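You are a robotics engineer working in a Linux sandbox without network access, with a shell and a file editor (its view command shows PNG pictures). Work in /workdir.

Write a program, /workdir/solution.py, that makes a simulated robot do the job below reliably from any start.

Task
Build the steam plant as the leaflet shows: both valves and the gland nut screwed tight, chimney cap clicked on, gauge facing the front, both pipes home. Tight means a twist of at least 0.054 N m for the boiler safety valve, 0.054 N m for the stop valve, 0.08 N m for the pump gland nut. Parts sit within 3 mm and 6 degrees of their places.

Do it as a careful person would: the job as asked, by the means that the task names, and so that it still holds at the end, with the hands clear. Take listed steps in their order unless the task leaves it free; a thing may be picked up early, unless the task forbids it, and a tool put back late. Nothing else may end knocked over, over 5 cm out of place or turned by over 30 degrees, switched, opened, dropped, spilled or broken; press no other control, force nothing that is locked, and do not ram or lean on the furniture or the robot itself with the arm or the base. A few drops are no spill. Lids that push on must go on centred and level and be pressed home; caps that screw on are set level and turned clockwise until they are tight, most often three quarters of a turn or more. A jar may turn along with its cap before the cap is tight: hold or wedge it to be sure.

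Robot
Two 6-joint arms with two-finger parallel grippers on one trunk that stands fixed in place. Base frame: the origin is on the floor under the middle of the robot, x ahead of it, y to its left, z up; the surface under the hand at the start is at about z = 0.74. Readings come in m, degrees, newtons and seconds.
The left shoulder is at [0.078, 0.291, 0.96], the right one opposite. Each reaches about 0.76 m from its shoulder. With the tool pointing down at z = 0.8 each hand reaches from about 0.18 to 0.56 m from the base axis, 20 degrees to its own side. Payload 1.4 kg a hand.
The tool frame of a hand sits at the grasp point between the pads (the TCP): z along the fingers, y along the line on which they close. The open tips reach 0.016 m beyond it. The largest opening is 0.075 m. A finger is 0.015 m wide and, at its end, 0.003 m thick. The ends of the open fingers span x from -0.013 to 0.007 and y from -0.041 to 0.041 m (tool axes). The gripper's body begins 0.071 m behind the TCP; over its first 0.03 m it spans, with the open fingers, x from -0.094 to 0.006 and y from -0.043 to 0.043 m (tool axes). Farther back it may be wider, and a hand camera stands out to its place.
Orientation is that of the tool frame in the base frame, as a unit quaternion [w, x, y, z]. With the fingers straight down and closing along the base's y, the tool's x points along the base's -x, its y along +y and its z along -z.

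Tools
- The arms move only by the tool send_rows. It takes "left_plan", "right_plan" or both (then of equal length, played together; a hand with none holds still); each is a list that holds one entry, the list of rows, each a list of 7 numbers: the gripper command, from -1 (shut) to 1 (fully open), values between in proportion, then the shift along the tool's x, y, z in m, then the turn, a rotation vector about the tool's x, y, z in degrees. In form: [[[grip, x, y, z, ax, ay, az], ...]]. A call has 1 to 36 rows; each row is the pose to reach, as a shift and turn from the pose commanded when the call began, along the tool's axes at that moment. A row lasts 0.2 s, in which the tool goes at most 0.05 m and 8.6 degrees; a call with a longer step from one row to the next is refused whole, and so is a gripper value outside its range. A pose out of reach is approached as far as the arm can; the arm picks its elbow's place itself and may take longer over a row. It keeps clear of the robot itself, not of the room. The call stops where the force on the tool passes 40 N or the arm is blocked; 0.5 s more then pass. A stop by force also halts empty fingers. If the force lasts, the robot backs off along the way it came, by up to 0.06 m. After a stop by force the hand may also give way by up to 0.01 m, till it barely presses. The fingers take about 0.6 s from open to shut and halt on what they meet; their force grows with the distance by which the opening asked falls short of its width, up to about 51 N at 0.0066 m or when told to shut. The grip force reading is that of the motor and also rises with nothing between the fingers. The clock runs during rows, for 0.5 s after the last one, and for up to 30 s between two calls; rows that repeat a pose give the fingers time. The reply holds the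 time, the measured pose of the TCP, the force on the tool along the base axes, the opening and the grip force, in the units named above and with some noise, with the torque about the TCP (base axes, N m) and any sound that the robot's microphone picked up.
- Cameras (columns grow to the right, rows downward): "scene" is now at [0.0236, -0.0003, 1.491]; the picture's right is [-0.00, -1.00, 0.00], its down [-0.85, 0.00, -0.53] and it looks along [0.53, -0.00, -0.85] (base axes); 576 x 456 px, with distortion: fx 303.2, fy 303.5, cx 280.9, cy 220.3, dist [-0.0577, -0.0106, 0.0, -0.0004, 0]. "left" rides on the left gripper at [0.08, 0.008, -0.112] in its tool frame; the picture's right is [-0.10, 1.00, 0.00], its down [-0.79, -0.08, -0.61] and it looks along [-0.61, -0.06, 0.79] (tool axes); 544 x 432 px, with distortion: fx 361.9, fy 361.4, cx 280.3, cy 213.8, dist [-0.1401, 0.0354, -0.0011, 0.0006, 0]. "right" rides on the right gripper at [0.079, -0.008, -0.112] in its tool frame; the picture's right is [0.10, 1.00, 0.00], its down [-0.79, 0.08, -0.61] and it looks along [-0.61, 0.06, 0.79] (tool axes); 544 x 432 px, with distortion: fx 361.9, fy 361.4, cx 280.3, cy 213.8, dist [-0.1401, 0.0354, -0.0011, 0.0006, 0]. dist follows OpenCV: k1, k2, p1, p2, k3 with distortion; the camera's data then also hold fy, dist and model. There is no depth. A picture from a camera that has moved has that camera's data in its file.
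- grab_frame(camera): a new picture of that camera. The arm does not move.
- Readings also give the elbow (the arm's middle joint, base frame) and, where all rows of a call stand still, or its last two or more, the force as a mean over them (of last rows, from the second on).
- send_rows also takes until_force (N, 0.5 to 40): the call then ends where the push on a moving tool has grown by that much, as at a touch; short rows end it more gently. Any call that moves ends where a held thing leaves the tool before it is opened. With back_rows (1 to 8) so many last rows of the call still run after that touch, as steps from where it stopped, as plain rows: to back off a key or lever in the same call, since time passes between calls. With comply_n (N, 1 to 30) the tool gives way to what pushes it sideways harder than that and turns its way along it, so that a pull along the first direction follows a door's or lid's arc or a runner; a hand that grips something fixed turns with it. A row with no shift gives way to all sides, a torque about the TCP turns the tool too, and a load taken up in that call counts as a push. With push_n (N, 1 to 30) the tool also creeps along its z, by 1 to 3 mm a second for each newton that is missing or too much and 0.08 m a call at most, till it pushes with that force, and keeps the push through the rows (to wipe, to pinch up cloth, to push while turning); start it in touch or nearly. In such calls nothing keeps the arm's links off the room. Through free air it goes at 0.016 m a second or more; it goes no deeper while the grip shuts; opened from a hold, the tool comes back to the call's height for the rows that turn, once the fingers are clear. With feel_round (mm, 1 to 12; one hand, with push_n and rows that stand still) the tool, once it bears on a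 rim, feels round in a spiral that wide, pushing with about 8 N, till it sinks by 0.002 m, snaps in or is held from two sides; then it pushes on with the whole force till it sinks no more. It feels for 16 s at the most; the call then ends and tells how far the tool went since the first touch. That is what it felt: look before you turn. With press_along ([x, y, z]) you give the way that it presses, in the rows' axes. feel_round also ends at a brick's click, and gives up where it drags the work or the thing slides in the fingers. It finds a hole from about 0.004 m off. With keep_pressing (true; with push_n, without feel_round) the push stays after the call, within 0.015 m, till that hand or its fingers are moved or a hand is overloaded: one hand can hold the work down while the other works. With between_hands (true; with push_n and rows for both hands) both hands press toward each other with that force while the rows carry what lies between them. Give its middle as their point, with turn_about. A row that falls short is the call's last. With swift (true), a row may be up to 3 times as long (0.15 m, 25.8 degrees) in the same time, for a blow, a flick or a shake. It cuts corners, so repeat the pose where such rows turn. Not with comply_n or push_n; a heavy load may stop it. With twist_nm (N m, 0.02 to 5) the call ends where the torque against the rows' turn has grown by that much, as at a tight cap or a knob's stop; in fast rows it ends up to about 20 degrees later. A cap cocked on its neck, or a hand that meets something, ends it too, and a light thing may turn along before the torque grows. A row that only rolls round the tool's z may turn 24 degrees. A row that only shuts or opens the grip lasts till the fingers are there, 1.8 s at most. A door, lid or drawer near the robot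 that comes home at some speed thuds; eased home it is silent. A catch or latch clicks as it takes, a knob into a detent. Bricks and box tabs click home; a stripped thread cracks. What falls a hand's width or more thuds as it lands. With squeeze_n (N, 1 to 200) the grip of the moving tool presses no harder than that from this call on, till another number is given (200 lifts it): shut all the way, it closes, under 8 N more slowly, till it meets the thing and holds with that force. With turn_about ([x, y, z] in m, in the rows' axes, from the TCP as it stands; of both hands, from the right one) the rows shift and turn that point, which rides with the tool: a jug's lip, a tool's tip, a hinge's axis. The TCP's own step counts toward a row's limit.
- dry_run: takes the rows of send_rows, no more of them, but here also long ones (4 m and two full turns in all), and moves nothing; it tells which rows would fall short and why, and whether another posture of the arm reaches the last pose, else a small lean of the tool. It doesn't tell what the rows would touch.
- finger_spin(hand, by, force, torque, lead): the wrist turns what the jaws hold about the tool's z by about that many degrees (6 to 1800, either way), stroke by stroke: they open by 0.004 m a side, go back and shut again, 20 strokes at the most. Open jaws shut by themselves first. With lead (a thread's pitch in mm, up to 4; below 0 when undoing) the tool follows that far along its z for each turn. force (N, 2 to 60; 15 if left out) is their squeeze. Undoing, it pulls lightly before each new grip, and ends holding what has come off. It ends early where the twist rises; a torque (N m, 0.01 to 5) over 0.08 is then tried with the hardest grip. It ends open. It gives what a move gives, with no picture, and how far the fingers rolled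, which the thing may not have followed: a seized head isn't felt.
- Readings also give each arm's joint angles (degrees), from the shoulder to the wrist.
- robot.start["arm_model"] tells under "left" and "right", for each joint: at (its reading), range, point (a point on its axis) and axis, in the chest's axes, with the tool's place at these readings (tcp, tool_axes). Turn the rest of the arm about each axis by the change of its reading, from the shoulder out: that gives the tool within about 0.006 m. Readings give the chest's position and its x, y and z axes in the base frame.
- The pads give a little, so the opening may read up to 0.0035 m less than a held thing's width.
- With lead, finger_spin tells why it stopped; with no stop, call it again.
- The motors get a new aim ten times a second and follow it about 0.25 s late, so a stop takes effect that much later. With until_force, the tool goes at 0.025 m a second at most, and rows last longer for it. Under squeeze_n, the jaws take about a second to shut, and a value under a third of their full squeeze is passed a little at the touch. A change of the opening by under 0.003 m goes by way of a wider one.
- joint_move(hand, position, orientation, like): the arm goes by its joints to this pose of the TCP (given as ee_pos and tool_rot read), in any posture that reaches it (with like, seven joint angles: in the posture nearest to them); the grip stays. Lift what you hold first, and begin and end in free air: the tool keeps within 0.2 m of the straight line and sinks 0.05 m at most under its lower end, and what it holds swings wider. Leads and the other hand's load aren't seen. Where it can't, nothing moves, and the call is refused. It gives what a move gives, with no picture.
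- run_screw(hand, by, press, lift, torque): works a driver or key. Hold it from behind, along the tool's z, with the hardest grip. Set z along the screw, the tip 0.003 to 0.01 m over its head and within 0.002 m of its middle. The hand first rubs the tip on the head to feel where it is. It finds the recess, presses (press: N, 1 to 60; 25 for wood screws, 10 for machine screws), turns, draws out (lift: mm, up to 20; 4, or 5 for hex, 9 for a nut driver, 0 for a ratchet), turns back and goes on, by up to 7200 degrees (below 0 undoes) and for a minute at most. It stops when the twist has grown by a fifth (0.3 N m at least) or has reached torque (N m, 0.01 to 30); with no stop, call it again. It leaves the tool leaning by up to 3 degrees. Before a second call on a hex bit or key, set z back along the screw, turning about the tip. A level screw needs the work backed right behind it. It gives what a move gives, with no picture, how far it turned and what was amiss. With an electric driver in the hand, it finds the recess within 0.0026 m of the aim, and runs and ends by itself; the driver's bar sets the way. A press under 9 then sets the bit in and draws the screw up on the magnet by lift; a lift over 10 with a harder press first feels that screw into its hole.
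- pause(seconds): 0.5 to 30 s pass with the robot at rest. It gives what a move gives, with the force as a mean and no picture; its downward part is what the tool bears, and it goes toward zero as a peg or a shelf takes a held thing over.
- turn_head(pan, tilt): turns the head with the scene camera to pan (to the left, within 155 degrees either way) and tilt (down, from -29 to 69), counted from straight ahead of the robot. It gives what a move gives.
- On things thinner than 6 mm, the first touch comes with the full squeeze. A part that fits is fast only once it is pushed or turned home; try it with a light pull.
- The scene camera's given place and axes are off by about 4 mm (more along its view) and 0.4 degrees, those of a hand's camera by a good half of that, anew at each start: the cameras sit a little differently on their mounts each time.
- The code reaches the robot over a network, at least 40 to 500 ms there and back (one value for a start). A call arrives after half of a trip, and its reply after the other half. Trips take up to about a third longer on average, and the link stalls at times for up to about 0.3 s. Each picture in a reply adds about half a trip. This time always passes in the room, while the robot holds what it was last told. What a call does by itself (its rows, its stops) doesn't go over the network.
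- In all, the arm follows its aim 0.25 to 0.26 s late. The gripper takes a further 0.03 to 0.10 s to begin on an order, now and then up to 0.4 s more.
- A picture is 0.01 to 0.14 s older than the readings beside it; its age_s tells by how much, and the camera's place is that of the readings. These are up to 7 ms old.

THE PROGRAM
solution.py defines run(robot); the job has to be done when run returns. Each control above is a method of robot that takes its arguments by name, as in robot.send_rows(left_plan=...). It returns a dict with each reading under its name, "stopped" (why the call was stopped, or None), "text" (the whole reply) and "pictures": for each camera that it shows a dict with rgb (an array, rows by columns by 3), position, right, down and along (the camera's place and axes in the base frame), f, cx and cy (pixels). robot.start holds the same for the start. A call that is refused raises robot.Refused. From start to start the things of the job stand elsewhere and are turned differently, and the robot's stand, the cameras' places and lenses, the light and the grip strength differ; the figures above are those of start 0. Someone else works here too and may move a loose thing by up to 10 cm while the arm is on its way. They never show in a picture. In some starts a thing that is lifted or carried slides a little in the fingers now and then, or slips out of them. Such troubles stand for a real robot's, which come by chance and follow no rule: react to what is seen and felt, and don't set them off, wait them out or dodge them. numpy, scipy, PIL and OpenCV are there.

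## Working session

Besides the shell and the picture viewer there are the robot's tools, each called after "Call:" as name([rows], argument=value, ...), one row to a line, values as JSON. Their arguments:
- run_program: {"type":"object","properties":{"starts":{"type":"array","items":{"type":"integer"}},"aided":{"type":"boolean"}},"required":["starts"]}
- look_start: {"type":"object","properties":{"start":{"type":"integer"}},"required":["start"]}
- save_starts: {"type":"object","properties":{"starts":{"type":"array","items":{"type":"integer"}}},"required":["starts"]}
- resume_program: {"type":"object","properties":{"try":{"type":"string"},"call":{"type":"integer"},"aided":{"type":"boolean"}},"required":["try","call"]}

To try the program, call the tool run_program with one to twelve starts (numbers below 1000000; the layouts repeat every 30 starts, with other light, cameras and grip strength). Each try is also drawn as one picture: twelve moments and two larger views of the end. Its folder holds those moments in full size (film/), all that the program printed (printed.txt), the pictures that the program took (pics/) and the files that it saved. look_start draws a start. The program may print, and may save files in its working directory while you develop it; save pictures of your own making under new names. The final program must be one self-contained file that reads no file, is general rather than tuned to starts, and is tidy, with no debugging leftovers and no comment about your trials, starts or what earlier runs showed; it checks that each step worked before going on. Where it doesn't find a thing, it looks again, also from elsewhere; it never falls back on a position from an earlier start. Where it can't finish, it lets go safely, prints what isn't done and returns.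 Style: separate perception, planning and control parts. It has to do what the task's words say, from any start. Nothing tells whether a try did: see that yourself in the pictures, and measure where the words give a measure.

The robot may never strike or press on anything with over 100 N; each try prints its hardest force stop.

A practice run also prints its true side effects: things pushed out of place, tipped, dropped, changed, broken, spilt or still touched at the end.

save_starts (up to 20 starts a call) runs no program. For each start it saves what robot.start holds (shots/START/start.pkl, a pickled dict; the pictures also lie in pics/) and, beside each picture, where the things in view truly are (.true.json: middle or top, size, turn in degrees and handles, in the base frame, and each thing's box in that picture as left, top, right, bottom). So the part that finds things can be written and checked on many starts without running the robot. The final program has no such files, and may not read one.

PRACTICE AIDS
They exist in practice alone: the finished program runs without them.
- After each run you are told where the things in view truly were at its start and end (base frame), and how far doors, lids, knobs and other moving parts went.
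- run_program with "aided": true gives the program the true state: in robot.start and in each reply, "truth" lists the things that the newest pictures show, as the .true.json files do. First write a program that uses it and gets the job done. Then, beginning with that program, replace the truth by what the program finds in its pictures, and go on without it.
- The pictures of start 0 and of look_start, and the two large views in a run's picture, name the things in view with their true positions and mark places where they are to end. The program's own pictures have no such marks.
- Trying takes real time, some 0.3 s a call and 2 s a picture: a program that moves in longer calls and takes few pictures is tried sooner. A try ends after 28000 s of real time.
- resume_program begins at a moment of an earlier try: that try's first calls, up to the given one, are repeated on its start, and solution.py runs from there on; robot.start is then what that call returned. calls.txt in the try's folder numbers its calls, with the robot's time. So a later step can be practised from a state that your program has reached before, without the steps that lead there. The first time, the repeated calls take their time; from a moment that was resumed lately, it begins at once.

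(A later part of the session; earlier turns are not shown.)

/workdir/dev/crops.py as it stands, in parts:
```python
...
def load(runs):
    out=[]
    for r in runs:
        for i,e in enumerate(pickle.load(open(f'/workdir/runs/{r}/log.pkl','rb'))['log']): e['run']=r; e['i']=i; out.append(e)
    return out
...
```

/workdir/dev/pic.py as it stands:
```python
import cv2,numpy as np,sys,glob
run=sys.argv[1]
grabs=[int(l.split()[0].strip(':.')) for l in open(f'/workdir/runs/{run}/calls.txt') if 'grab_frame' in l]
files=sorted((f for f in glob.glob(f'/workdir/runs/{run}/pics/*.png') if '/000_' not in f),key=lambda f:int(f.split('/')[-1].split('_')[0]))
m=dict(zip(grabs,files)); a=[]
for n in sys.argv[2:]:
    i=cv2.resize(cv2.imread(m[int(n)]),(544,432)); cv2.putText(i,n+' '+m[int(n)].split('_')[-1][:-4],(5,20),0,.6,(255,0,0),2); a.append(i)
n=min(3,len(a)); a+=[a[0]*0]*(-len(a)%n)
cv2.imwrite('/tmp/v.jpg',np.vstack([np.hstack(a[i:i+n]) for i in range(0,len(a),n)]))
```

View /tmp/v.jpg

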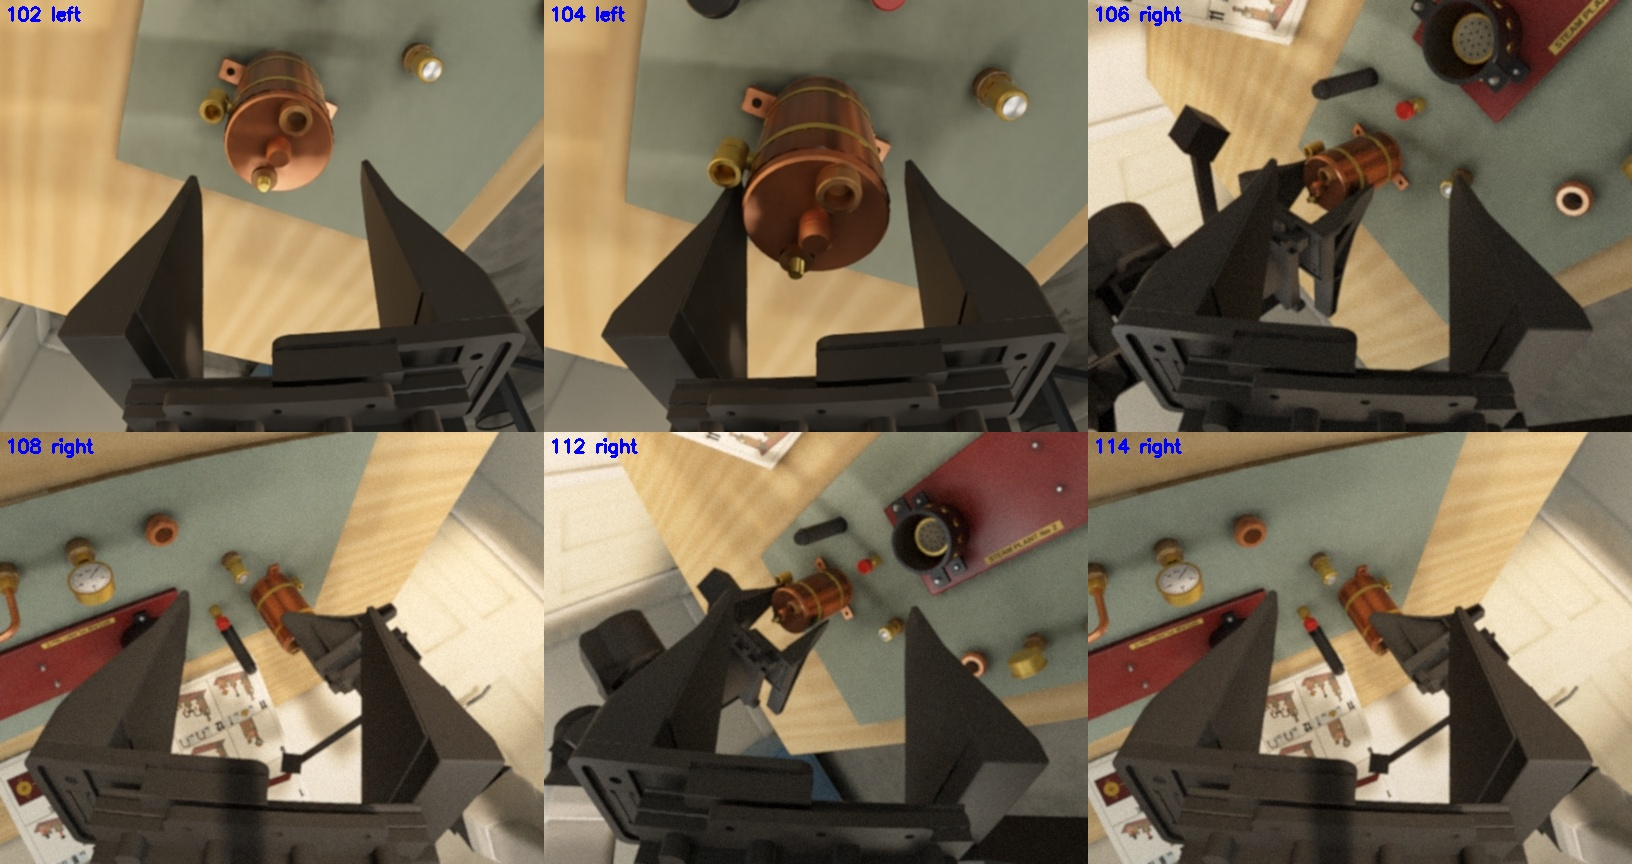

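```bash
cd /workdir && grep -n grab runs/032_start208/calls.txt | awk '{print $1,$2}' | cut -d: -f2 | tail -110 | tr '\n' ';'; echo; sed -n 425,520p runs/032_start208/calls.txt | awk '{printf "%s@%s%s ",$1,$2,($4=="grab_frame"?"G":($4=="send_rows"?"":$4))}'
```

```text
255 445.8;260 451.2;261 451.4;263 454.5;265 456.2;274 468.3;275 468.5;281 478.3;282 478.5;288 491.3;315 566.3;324 577.4;325 577.7;330 583.1;331 583.3;333 585.9;335 588.2;343 599.5;344 599.7;352 613.6;353 613.9;358 618.9;359 619.1;362 622.9;364 624.6;372 635.9;373 636.1;380 648.2;381 648.5;386 653.4;387 653.6;390 661.5;392 663.4;403 680.7;404 680.9;416 698.3;417 698.7;419 703.0;421 704.8;433 722.9;434 723.1;442 736.2;443 736.4;448 741.5;449 741.8;452 749.7;454 751.9;464 771.2;465 771.5;472 785.4;473 785.6;480 792.4;481 792.7;483 796.7;485 799.9;487 804.8;490 812.8;492 815.7;495 821.0;497 827.6;499 830.5;501 832.5;503 834.6;505 838.2;507 840.6;510 845.2;512 847.9;514 849.9;517 852.9;519 856.3;521 858.1;523 860.4;525 862.1;528 866.0;530 868.2;532 879.1;534 882.0;536 884.0;538 886.1;540 889.4;542 892.0;544 895.1;547 901.0;549 903.7;551 905.7;553 907.7;555 911.0;557 912.7;559 914.9;561 916.6;563 919.7;566 925.2;568 927.4;570 938.0;572 940.8;574 942.9;576 945.0;578 948.3;580 950.9;582 954.0;585 960.3;587 962.9;589 964.8;591 966.8;593 970.2;595 972.5;597 974.2;599 977.2;602 983.1;604 985.3;
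425@709.2 426@710.2 427@711.2 428@712.7 429@713.9 430@714.9 431@717.9 432@722.8 433@722.9G 434@723.1G 435@724.7 436@725.7 437@726.7 438@727.9 439@732.4 440@735.1 441@736.1 442@736.2G 443@736.4G 444@737.9 445@738.9 446@740.0 447@741.3 448@741.5G 449@741.8G 450@746.9 451@749.6 452@749.7G 453@751.8 454@751.9G 455@753.5 456@754.5 457@755.5 458@756.4 459@757.9 460@759.1 461@760.1 462@765.8 463@771.1 464@771.2G 465@771.5G 466@774.9 467@775.9 468@777.1 469@781.7 470@784.3 471@785.3 472@785.4G 473@785.6G 474@787.1 475@788.1 476@789.3 477@790.6 478@791.6 479@792.4joint_move 480@792.4G 481@792.7G 482@796.6 483@796.7G 484@799.9 485@799.9G 486@804.7 487@804.8G 488@809.9 489@812.7 490@812.8G 491@815.6 492@815.7G 493@819.4 494@821.0turn_head 495@821.0G 496@827.5 497@827.6G 498@830.4 499@830.5G 500@832.4 501@832.5G 502@834.4 503@834.6G 504@838.1 505@838.2G 506@840.5 507@840.6G 508@843.0 509@845.1 510@845.2G 511@847.8 512@847.9G 513@849.8 514@849.9G 515@851.8 516@852.8 517@852.9G 518@856.3 519@856.3G 520@858.0pause 
```

View /workdir/runs/032_start208/film.png

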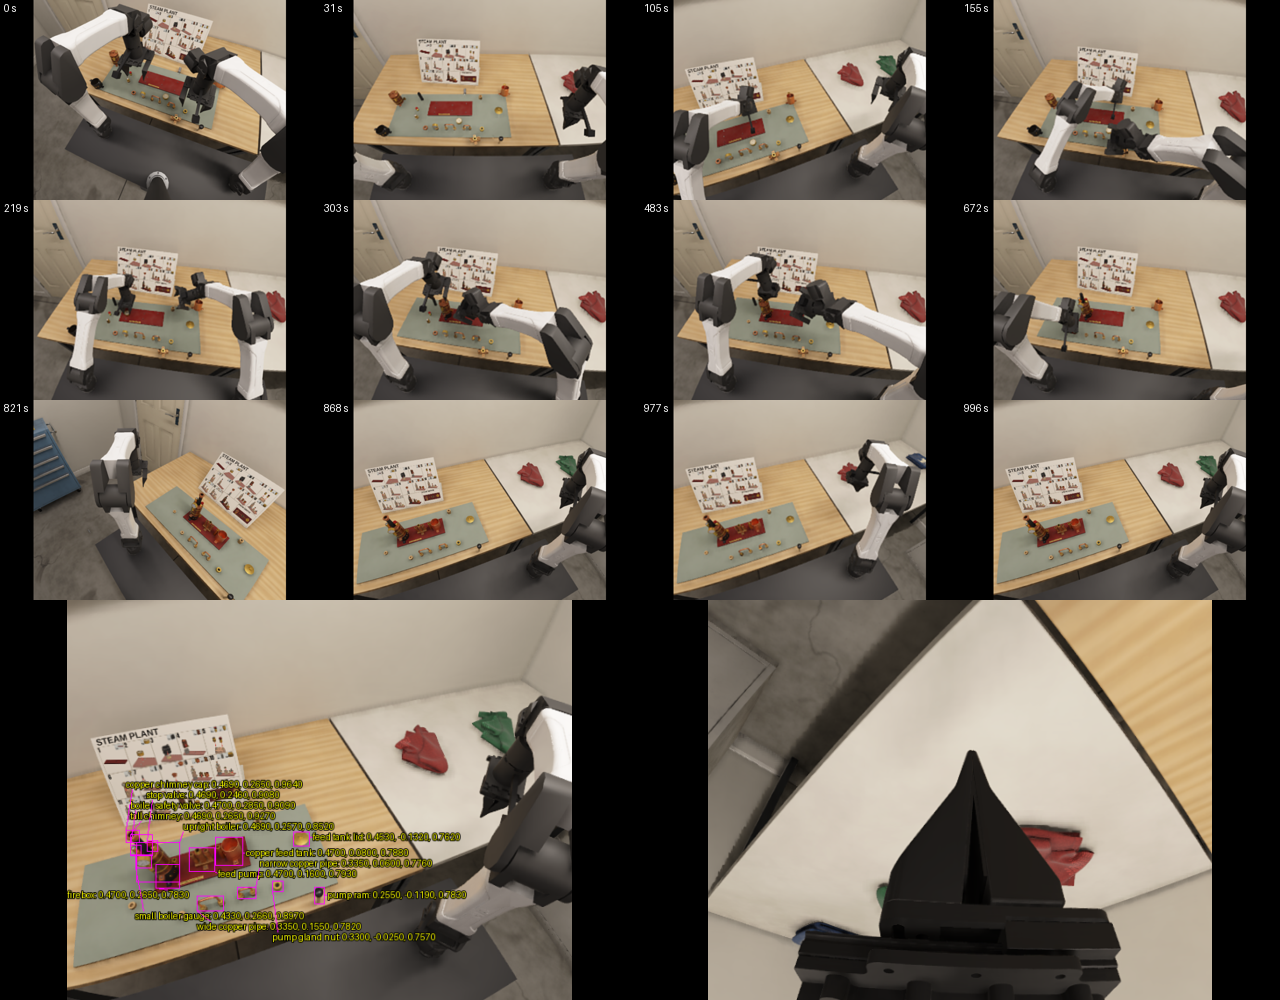

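```bash
cd /workdir && sed -n 38,150p runs/032_start208/calls.txt | awk '{printf "%s@%s%s ",$1,$2,($4=="grab_frame"?"G":($4=="send_rows"?"":$4))}'; python3 dev/pic.py 032_start208 $(awk '$4=="grab_frame" && $1>39 && $1<125 {print $1}' runs/032_start208/calls.txt | head -12)
```

```text
38@54.6turn_head 39@54.7G 40@56.6turn_head 41@56.7G 42@89.4 43@89.5G 44@96.1 45@96.2G 46@100.7 47@100.8G 48@104.5 49@108.0 50@108.2G 51@111.2 52@111.3G 53@115.1 54@116.5turn_head 55@116.6G 56@129.9 57@130.0G 58@136.8 59@136.8G 60@139.9 61@140.1G 62@142.4 63@143.4 64@144.4 65@145.3 66@146.3 67@147.3 68@148.3 69@149.5 70@154.6 71@160.3 72@160.4G 73@160.5G 74@163.9 75@168.9 76@169.2G 77@169.4G 78@173.3 79@174.3 80@175.3 81@176.5 82@177.8 83@186.0 84@188.5 85@188.6G 86@190.2 87@190.3G 88@191.7 89@192.8 90@193.7 91@194.7 92@195.7 93@196.7 94@197.7 95@202.9 96@205.6 97@205.7G 98@205.8G 99@207.1 100@208.1 101@209.3 102@213.9 103@216.5 104@217.5 105@217.6G 106@217.7G 107@218.9 108@219.9 109@221.1 110@222.4 111@222.4G 112@222.6G 113@225.9 114@226.0G 115@227.8 116@228.8 117@228.9G 118@230.2 119@231.2 120@232.2 121@233.2 122@234.2 123@235.1 124@236.1 125@237.7 126@238.8 127@241.1 128@245.8 129@245.9G 130@246.0G 131@248.5 132@249.4 133@250.6 134@255.2 135@257.8 136@258.8 137@258.9G 138@259.1G 139@260.3 140@261.3 141@262.5 142@263.7 143@264.7 144@264.8G 145@264.9G 146@267.8 147@267.9G 148@269.7 149@270.7 150@270.8G 
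```

View /tmp/v.jpg

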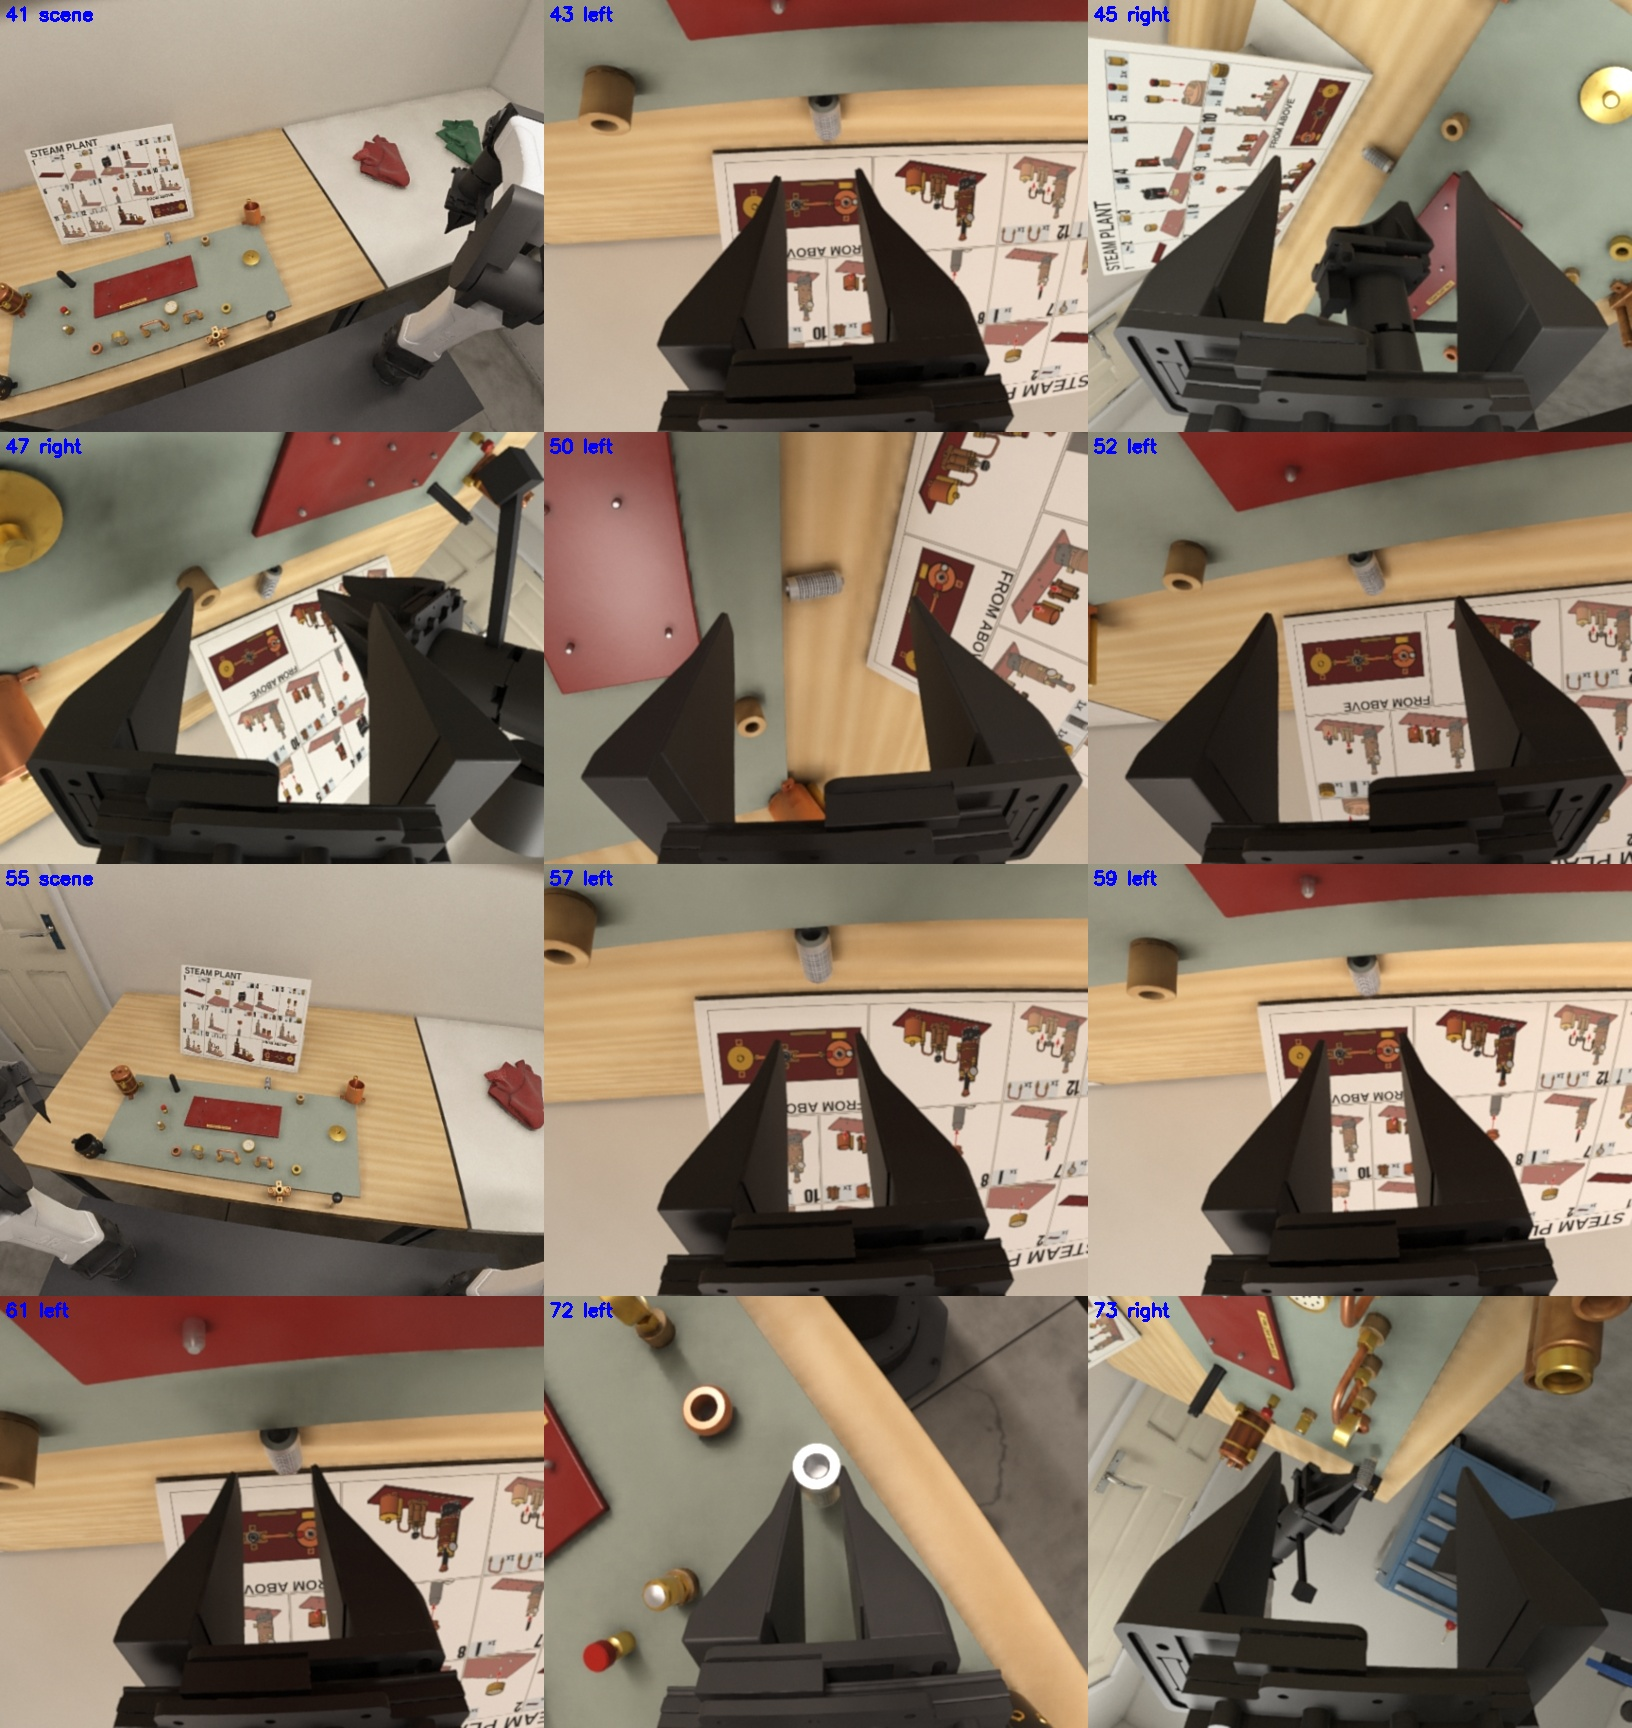

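```bash
cd /workdir && python3 dev/pic.py 032_start208 76 77 85 97 98 105 106 111 112; ls runs/032_start208/film; for n in 086 087 088 089 090 091 092 093 094 095 096 097 098 099 100; do for f in runs/032_start208/pics/${n}_*.json; do [ -f $f ] && python3 -c "
import json;d=json.load(open('$f'));print('$f'[-14:],{k:v for k,v in d.items() if k in ('position','along')})"; done; done
```

```text
00_0s.png
01_31s.png
02_105s.png
03_155s.png
04_219s.png
05_303s.png
06_483s.png
07_672s.png
08_821s.png
09_868s.png
10_977s.png
11_996s.png
/088_left.json {'position': [0.3106, 0.3934, 0.9519], 'along': [0.011, -0.0882, -0.996]}
089_right.json {'position': [0.299, -0.0759, 0.8855], 'along': [-0.0493, 0.9899, -0.1331]}
/093_left.json {'position': [0.3336, 0.3564, 0.9463], 'along': [-0.1167, 0.0029, -0.9931]}
094_right.json {'position': [0.3016, 0.0032, 0.8655], 'along': [-0.0533, 0.99, -0.1304]}
```

View /tmp/v.jpg

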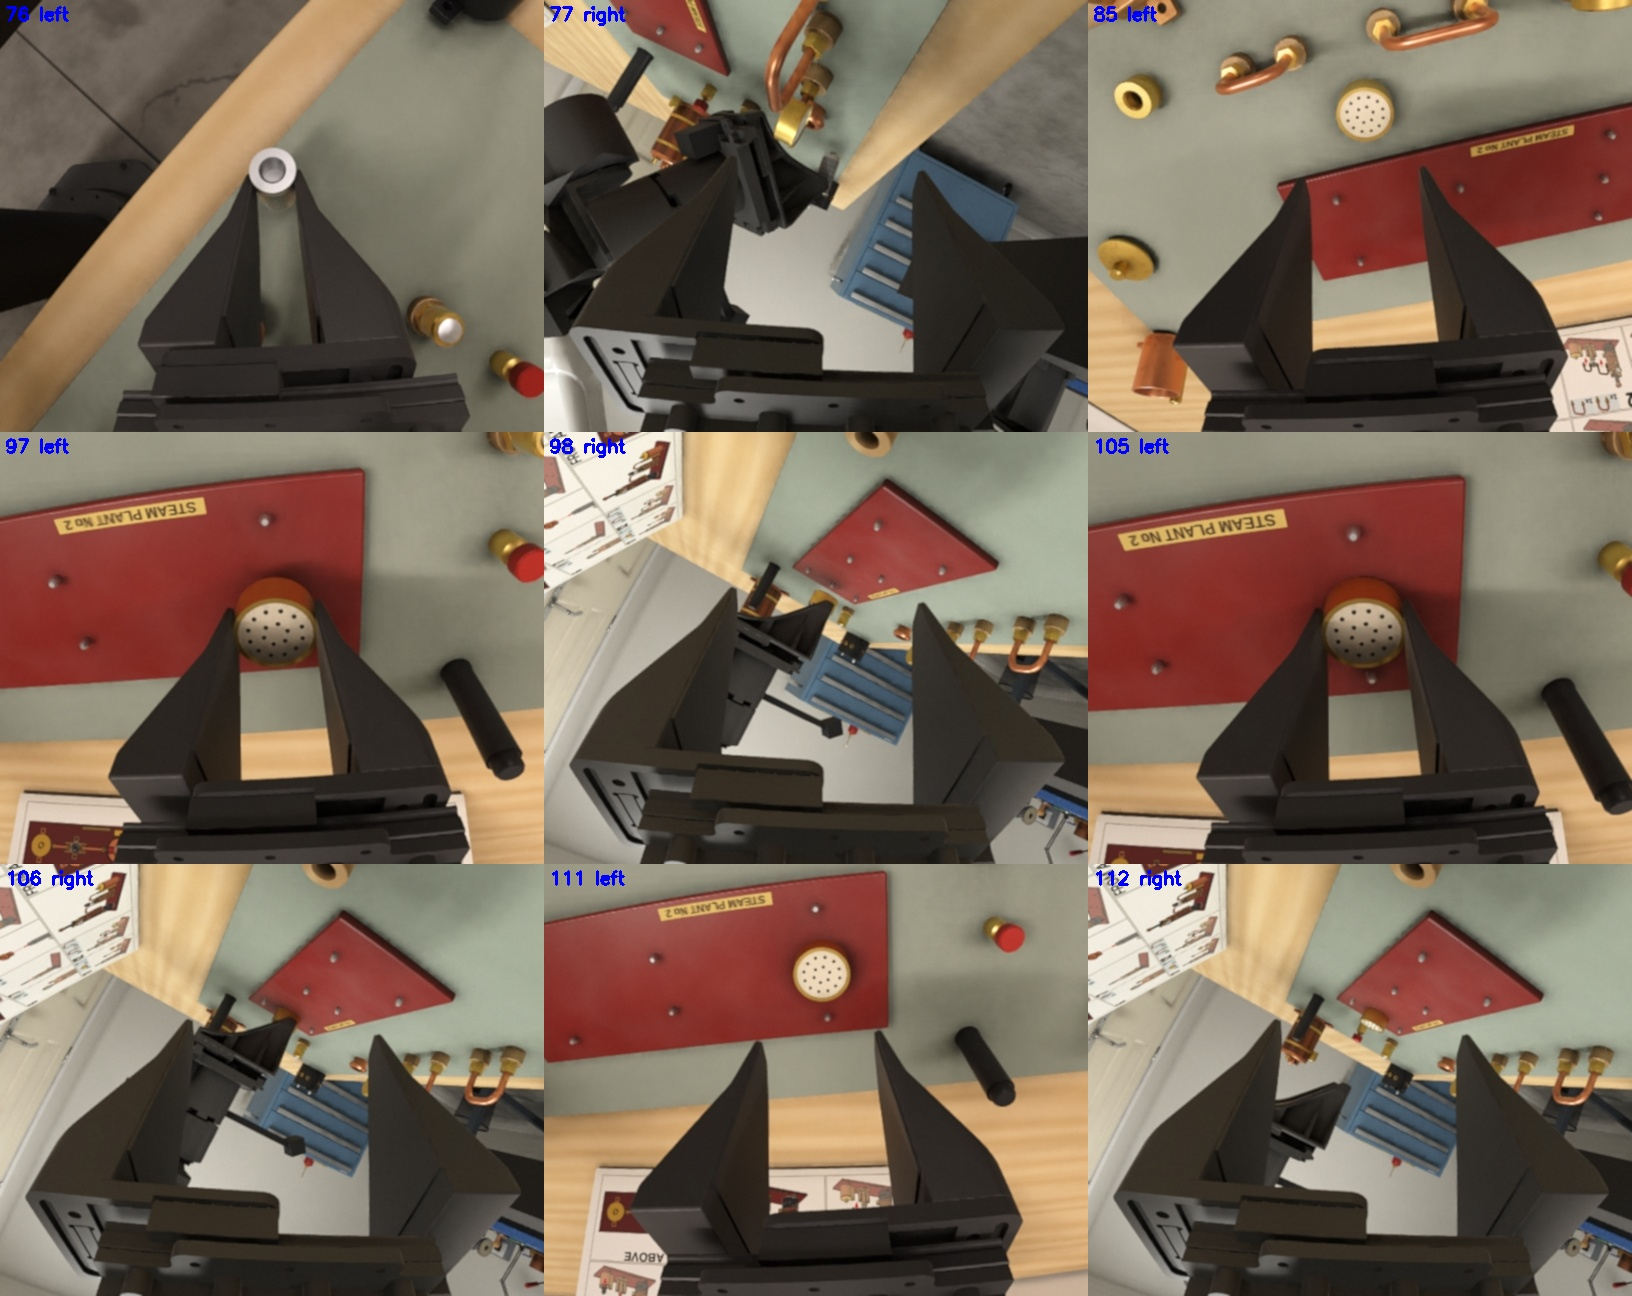

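```bash
cd /workdir && cat src/34_route.py
```

```text
# =============================================================================
# Planning: grasps, and routes from grasp to grasp
# =============================================================================

WIDEST = 75 * MM
JAW_PLAY = 6 * MM
SHALLOWEST = 13
BACK_OFF = 30 * MM
HOVER = 14 * MM
SPINS, PITCHES = np.arange(0, 360, 15), np.arange(-180, 180, 10)
ROOM_COST = (np.inf, 3.0, 1.2, 0.4, 0.1, 0.0)
TRANSFER_COST, BARRED_COST, BRUSH_COST = 3.0, 5.0, 6.0
FIRST_STROKE, STEADY_ELBOW = 45 * DEG, 22 * DEG


def open_for(width, play=JAW_PLAY):
    return np.minimum(width + 2 * play, WIDEST)


def levelled(place):
    """A round part's pose, spun about its axis till its y is level."""
    return place @ turn(UP, heading(place[2, :2]))


class Grasps:
    """The tool's poses on a part. Those of one family hold it alike, as it is round."""

    def __init__(self, kind):
        poses, rows, families = [], [], {}
        skin = thinned(kind.shape.skin, 3 * MM)
        for grip in kind.grips:
            frame = pose(basis(grip.axis), np.array(grip.at) * MM)
            depths = np.linspace(grip.depth, SHALLOWEST, 3 if grip.depth < 9 else 2)
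            for spin, pitch, depth in itertools.product(grip.spins or SPINS, PITCHES, depths):
                tool = frame @ pose(tool_rotation(spin * DEG, pitch * DEG)) @ shift(-grip.front * MM, 0, -depth * MM)
                if self.fits(carry(inverse(tool), skin), grip.width * MM):
                    key = (id(grip), pitch, depth, spin * (kind.symmetry != ROUND))
                    poses.append(tool)
                    rows.append((grip.width * MM, grip.cost + 0.2 * (depth - grip.depth),
                                 families.setdefault(key, len(families))))
        self.poses, (self.width, self.cost, self.family) = np.array(poses), np.array(rows).T

    def add_held(self, kind, tool, width):
        """Adds the grasp in which a hand now holds the part, as a family of its own."""
        spins = SPINS * DEG if kind.symmetry == ROUND else [0]
        self.poses = np.vstack([self.poses, [turn(UP, spin) @ tool for spin in spins]])
        self.width, self.cost, self.family = (
            np.r_[column, np.full(len(spins), value)] for column, value in (
                (self.width, width), (self.cost, 3.0), (self.family, self.family.max() + 1)))

    @staticmethod
    def fits(points, width):
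        """Whether the jaws close on the part and nothing else of it is in the gripper's way."""
        x, y, z = points[:, 0] / MM, abs(points[:, 1]) / MM, points[:, 2] / MM
        back = np.interp(z, (-55, -13, 16), (-63, -31, -9))
        outer = open_for(width) / 2 / MM + np.interp(z, (-55, -13, 16), (26, 9, 5))
        finger = (z < 17.5) & (x > back) & (x < 9) & (y > width / 2 / MM + 1.2) & (y < outer)
        return not (finger | (z < -58) & (x < 12)).any()


@dataclass
class Station:
    """A pose where a part may be picked or put; it is entered from lift above."""
    place: np.ndarray
    lift: float = LIFT
    entry: float = 0.0
    cost: float = 0.0
    final: bool = False
    stroke: float = 0.0
    play: float = JAW_PLAY
    prices: np.ndarray = None
    checked: bool = False


@dataclass
class Leg:
    """One transfer: a hand, the tool's poses on the part at either end, and where the part goes."""
    hand: object
    pick: np.ndarray
    put: np.ndarray
    width: float
    origin: Station
    station: Station
    cost: float


def posture_cost(model, angles, tools):
    leeway = model.leeway(angles) / DEG
    cost = (2 * (1 - leeway / 16).clip(0) ** 2 + (angles[..., 4] / (55 * DEG)) ** 2
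            + 0.5 * (angles[..., 5] / (100 * DEG)) ** 2)
    return np.where((leeway > 3) & (stand_gap(model, tools) > STAND_GAP), cost, np.inf)


def crowding(space, model, tools, cloud):
    """What it costs that the gripper comes near things or the floor, and the wrist near tall things."""
    margin, height = space.measure(tools, cloud)
    gap = space.forearm_gap(model, model.solve(tools, exact=False))
    return (np.take(ROOM_COST, np.searchsorted(MARGINS, margin))
            + np.select([height > 0.8 * MM, height > -0.5 * MM], [0, BRUSH_COST], np.inf)
            + np.where(gap > 2 * MM, np.interp(gap / MM, (5, 10, 15, 25), (BRUSH_COST, 2, 0.7, 0)), np.inf))


class Router:
    """Finds the cheapest chain of transfers that takes a part to its seat."""

    def __init__(self, scene, hands, kind, barred=()):
        self.scene, self.hands, self.kind, self.barred = scene, hands, kind, barred
        self.grasps = Grasps(kind)

    def seats(self, scene):
        kind, shy = self.kind, self.kind.shy * MM
        return [Station(scene.seat_of(kind) @ shift(z=shy) @ twin, kind.rim - shy + HOVER, kind.entry * MM,
                        final=True, stroke=FIRST_STROKE * (kind.thread > 0), play=kind.play * MM)
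                for twin in kind.twins]

    def stopovers(self, body, space):
        """Where the part could be put down to be gripped anew: free spots of the board, or its holder."""
        kind, scene = self.kind, self.scene
        rests = resting_poses(kind)
        stations, attitudes = [], turned_poses(kind, rests[0], 30 * DEG) * kind.stands
        if (body.world[2, 2] < 0.7 or body.parent and not kind.stands) and len(rests) > 1:
            lying = [rest for rest in rests if abs(rest[2, 2]) < 0.7] or rests[1:]
            nearest = max(lying, key=lambda rest: rest[2, :3] @ body.world[2, :3])
            attitudes += turned_poses(kind, nearest, 30 * DEG)
        if kind.name in HOLDERS_ON_BOARD and not kind.stands:
            depth = (CUP if kind.name == "ram" else HOLDER).high[2] - 3 * MM
            headings = np.arange(0, 360, 180 if kind.symmetry == 2 else 15 if kind.symmetry else 360)
            stations += [Station(scene.in_holder(kind.name) @ turn(UP, angle * DEG), depth + HOVER,
                                 depth, cost=1.5) for angle in headings]
        if kind.stands and 0.9 < body.world[2, 2] < 0.99:
            axis = body.world[:3, 2]
            leaning = align(axis, unit(axis + 0.5 * UP)) @ body.world[:3, :3]
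            leaning = pose(leaning, -UP * (kind.shape.hull @ leaning[2]).min())
            attitudes += [turn(UP, yaw) @ leaning for yaw in np.arange(0, 360, 30) * DEG]
        for spot, cost in self.free_spots(space):
            stations += [Station(shift(*spot) @ attitude, cost=cost + 2 * (attitude[2, 2] < 0.999))
                         for attitude in attitudes]
        return stations

    def free_spots(self, space):
        reach = np.ptp(self.kind.shape.hull, axis=0)[:2 if self.kind.stands else 3].max() / 2
        grid = np.array(list(itertools.product(np.arange(-34, 35), np.arange(-14, 15), [0.9]))) * 0.01
        spots = carry(self.scene.board.world, grid)
        spots = spots[(self.scene.inset(spots, self.scene.board) > reach + 8 * MM)
                      & (self.scene.inset(spots, self.scene.bedplate) < -reach - 8 * MM)]
        things = np.vstack([carry(body.world, body.shape.skin[::4]) for body in space.things])
        free = cKDTree(things[:, :2]).query(spots[:, :2])[0] - reach
        chosen = []
        while free.max() > 12 * MM and len(chosen) < 14:
            best = np.argmax(free.clip(max=0.045) - 0.1 * spots[:, 0] * (free > 12 * MM) + (free > 12 * MM))
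            chosen.append((spots[best], 30 * max(0.04 - free[best], 0)))
            free[np.linalg.norm(spots - spots[best], axis=1) < 0.07] = 0
        return chosen

    def price(self, station):
        """The cost of each grasp at a station for each hand, as far as the arm's reach decides."""
        tools = station.place @ self.grasps.poses
        lean = np.arccos(-tools[:, 2, 2].clip(-1, 1))
        station.prices = np.full((len(self.hands), len(tools)), np.inf)
        for hand, prices in zip(self.hands, station.prices):
            index = np.flatnonzero((lean < 92 * DEG) & (tools[:, 2, 3] + 0.2 * tools[:, 2, 0] > 0.6))
            prices[index] = self.grasps.cost[index] / 2 + station.cost / 2 + (
                (lean[index] / (50 * DEG)) ** 2 * (1 if station.entry else 0.3))
            for moved in self.sweep(station, tools):
                index = index[np.isfinite(prices[index])]
                angles = hand.model.solve(moved[index], exact=False)
                prices[index] += posture_cost(hand.model, angles, moved[index]) / 3
                if station.stroke:
                    prices[index] += (1 - hand.model.elbow_leeway(angles) / STEADY_ELBOW).clip(0) ** 2
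        for hand, tool in self.barred:
            alike = ((tools[:, :3, :3] * tool[:3, :3]).sum((1, 2)) > 2.8) & (
                np.linalg.norm(tools[:, :3, 3] - tool[:3, 3], axis=1) < 25 * MM)
            station.prices[self.hands.index(hand), alike] += BARRED_COST

    @staticmethod
    def sweep(station, tools):
        poses = [tools, tools @ shift(z=-BACK_OFF), shift(z=station.lift) @ tools]
        if station.stroke:
            poses.append(turn(UP, -station.stroke, station.place[:3, 3]) @ tools)
        return poses

    def check(self, station, space):
        """Adds to a station's prices what the things around it cost."""
        tools = station.place @ self.grasps.poses
        for (hand, prices), width in itertools.product(zip(self.hands, station.prices),
                                                       np.unique(self.grasps.width)):
            cloud = gripper_cloud(hand.model, open_for(width, station.play))
            worst = np.zeros(len(tools))
            for moved in self.sweep(station, tools)[::-1]:
                index = np.flatnonzero(np.isfinite(prices + worst) & (self.grasps.width == width))
                worst[index] = np.maximum(worst[index], crowding(space, hand.model, moved[index], cloud))
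            prices += worst
        station.checked = True

    def cheapest(self, stations, direct=True):
        """The cheapest chain from the first station to a seat, as (hand, family, station) steps."""
        order = np.argsort(self.grasps.family, kind="stable")
        starts = np.flatnonzero(np.diff(self.grasps.family[order], prepend=-1))
        prices = np.array([np.minimum.reduceat(station.prices[:, order], starts, axis=1).ravel()
                           for station in stations])
        value = np.array([0 if station.final else np.inf for station in stations])
        for _ in range(4):
            onward = prices[1:] + value[1:, None] + TRANSFER_COST
            value = np.minimum(value, (prices + onward.min(0)).min(1))
        options = onward if direct else np.where(value[1:, None] > 0, onward, np.inf)
        cost, chain, here = (prices[0] + options.min(0)).min(), [], 0
        while np.isfinite(cost) and not stations[here].final and len(chain) < 4:
            choice = np.argmin(prices[here] + options.min(0))
            here, options = 1 + options[:, choice].argmin(), onward
            chain.append((*divmod(choice, len(starts)), stations[here]))
        return cost, chain

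    def origin(self, body, space):
        """The station that a route starts from; a held part has only the grasp that it is in."""
        holder = next((hand for hand in self.hands if hand.load is body), None)
        if holder:
            self.grasps.add_held(self.kind, inverse(body.local), holder.load_width)
            held = np.outer([hand is holder for hand in self.hands], self.grasps.family == self.grasps.family[-1])
            return Station(body.world, prices=np.where(held, 0, np.inf))
        if self.kind.symmetry == ROUND:
            body.local = levelled(body.local)
        for play in [self.kind.play * MM] if self.scene.near_seat(body) else [JAW_PLAY, 0.6 * JAW_PLAY]:
            station = Station(body.world, self.scene.lift_for(body), cost=2.0 * (play < JAW_PLAY), play=play)
            self.price(station)
            self.check(station, space)
            if station.prices.min() < BRUSH_COST:
                break
        return station

    def leg(self, origin, hand, family, station, cost=0.0):
        pick, put = (np.argmin(end.prices[hand] + np.where(self.grasps.family == family, 0, np.inf))
                     for end in (origin, station))
        return Leg(self.hands[hand], self.grasps.poses[pick], self.grasps.poses[put],
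                   self.grasps.width[pick], origin, station, cost)

    def first_leg(self, body, future=None):
        """The first transfer of the cheapest route, or None if there is no route.

        With a future scene, the route leads to a stopover now and to the seat only then."""
        space = Space(self.scene, [body])
        stations = [self.origin(body, space)] + self.seats(future or self.scene)
        if future:
            space = Space(self.scene, [body], future.seated)
        for station in stations[1:]:
            self.price(station)
            self.check(station, Space(future, [future.parts[body.name]]) if future else space)
        cost, chain = self.cheapest(stations, not future)
        if cost > 2.4 * TRANSFER_COST and not self.scene.is_captive(body):
            for station in self.stopovers(body, space):
                self.price(station)
                stations.append(station)
            cost, chain = self.cheapest(stations, not future)
            while any(not station.checked for _, _, station in chain):
                for _, _, station in chain:
                    if not station.checked:
                        self.check(station, space)
                cost, chain = self.cheapest(stations, not future)
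        return self.leg(stations[0], *chain[0], cost) if chain else None

    def way_down(self, body):
        """The transfer that lays a held part on the board just as it is held, or None."""
        space, rot = Space(self.scene, [body]), body.world[:3, :3]
        origin, centred = self.origin(body, space), pose(rot, -rot @ body.shape.middle)
        stations = [Station(self.scene.set_down(body.shape, shift(*spot) @ turn(UP, yaw) @ centred), cost=cost)
                    for spot, cost in self.free_spots(space) for yaw in np.arange(0, 360, 45) * DEG]
        for station in stations:
            self.price(station)
            station.prices += origin.prices
        while stations and np.isfinite((best := min(stations, key=lambda s: s.prices.min())).prices.min()):
            if best.checked:
                return self.leg(origin, best.prices.min(1).argmin(), self.grasps.family[-1], best)
            self.check(best, space)
        return None
```

```bash
cd /workdir && python3 - <<'E'
import cv2,numpy as np
a=[cv2.imread(f'runs/032_start208/film/{n}.png') for n in ('03_155s','04_219s','05_303s','06_483s','07_672s','08_821s')]
print(a[0].shape)
cv2.imwrite('/tmp/v2.jpg',np.vstack([np.hstack(a[:3]),np.hstack(a[3:])]))
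E
python3 dev/pic.py 032_start208 114 117 130 138 145 147 483 485 487
```

```text
(400, 640, 3)
```

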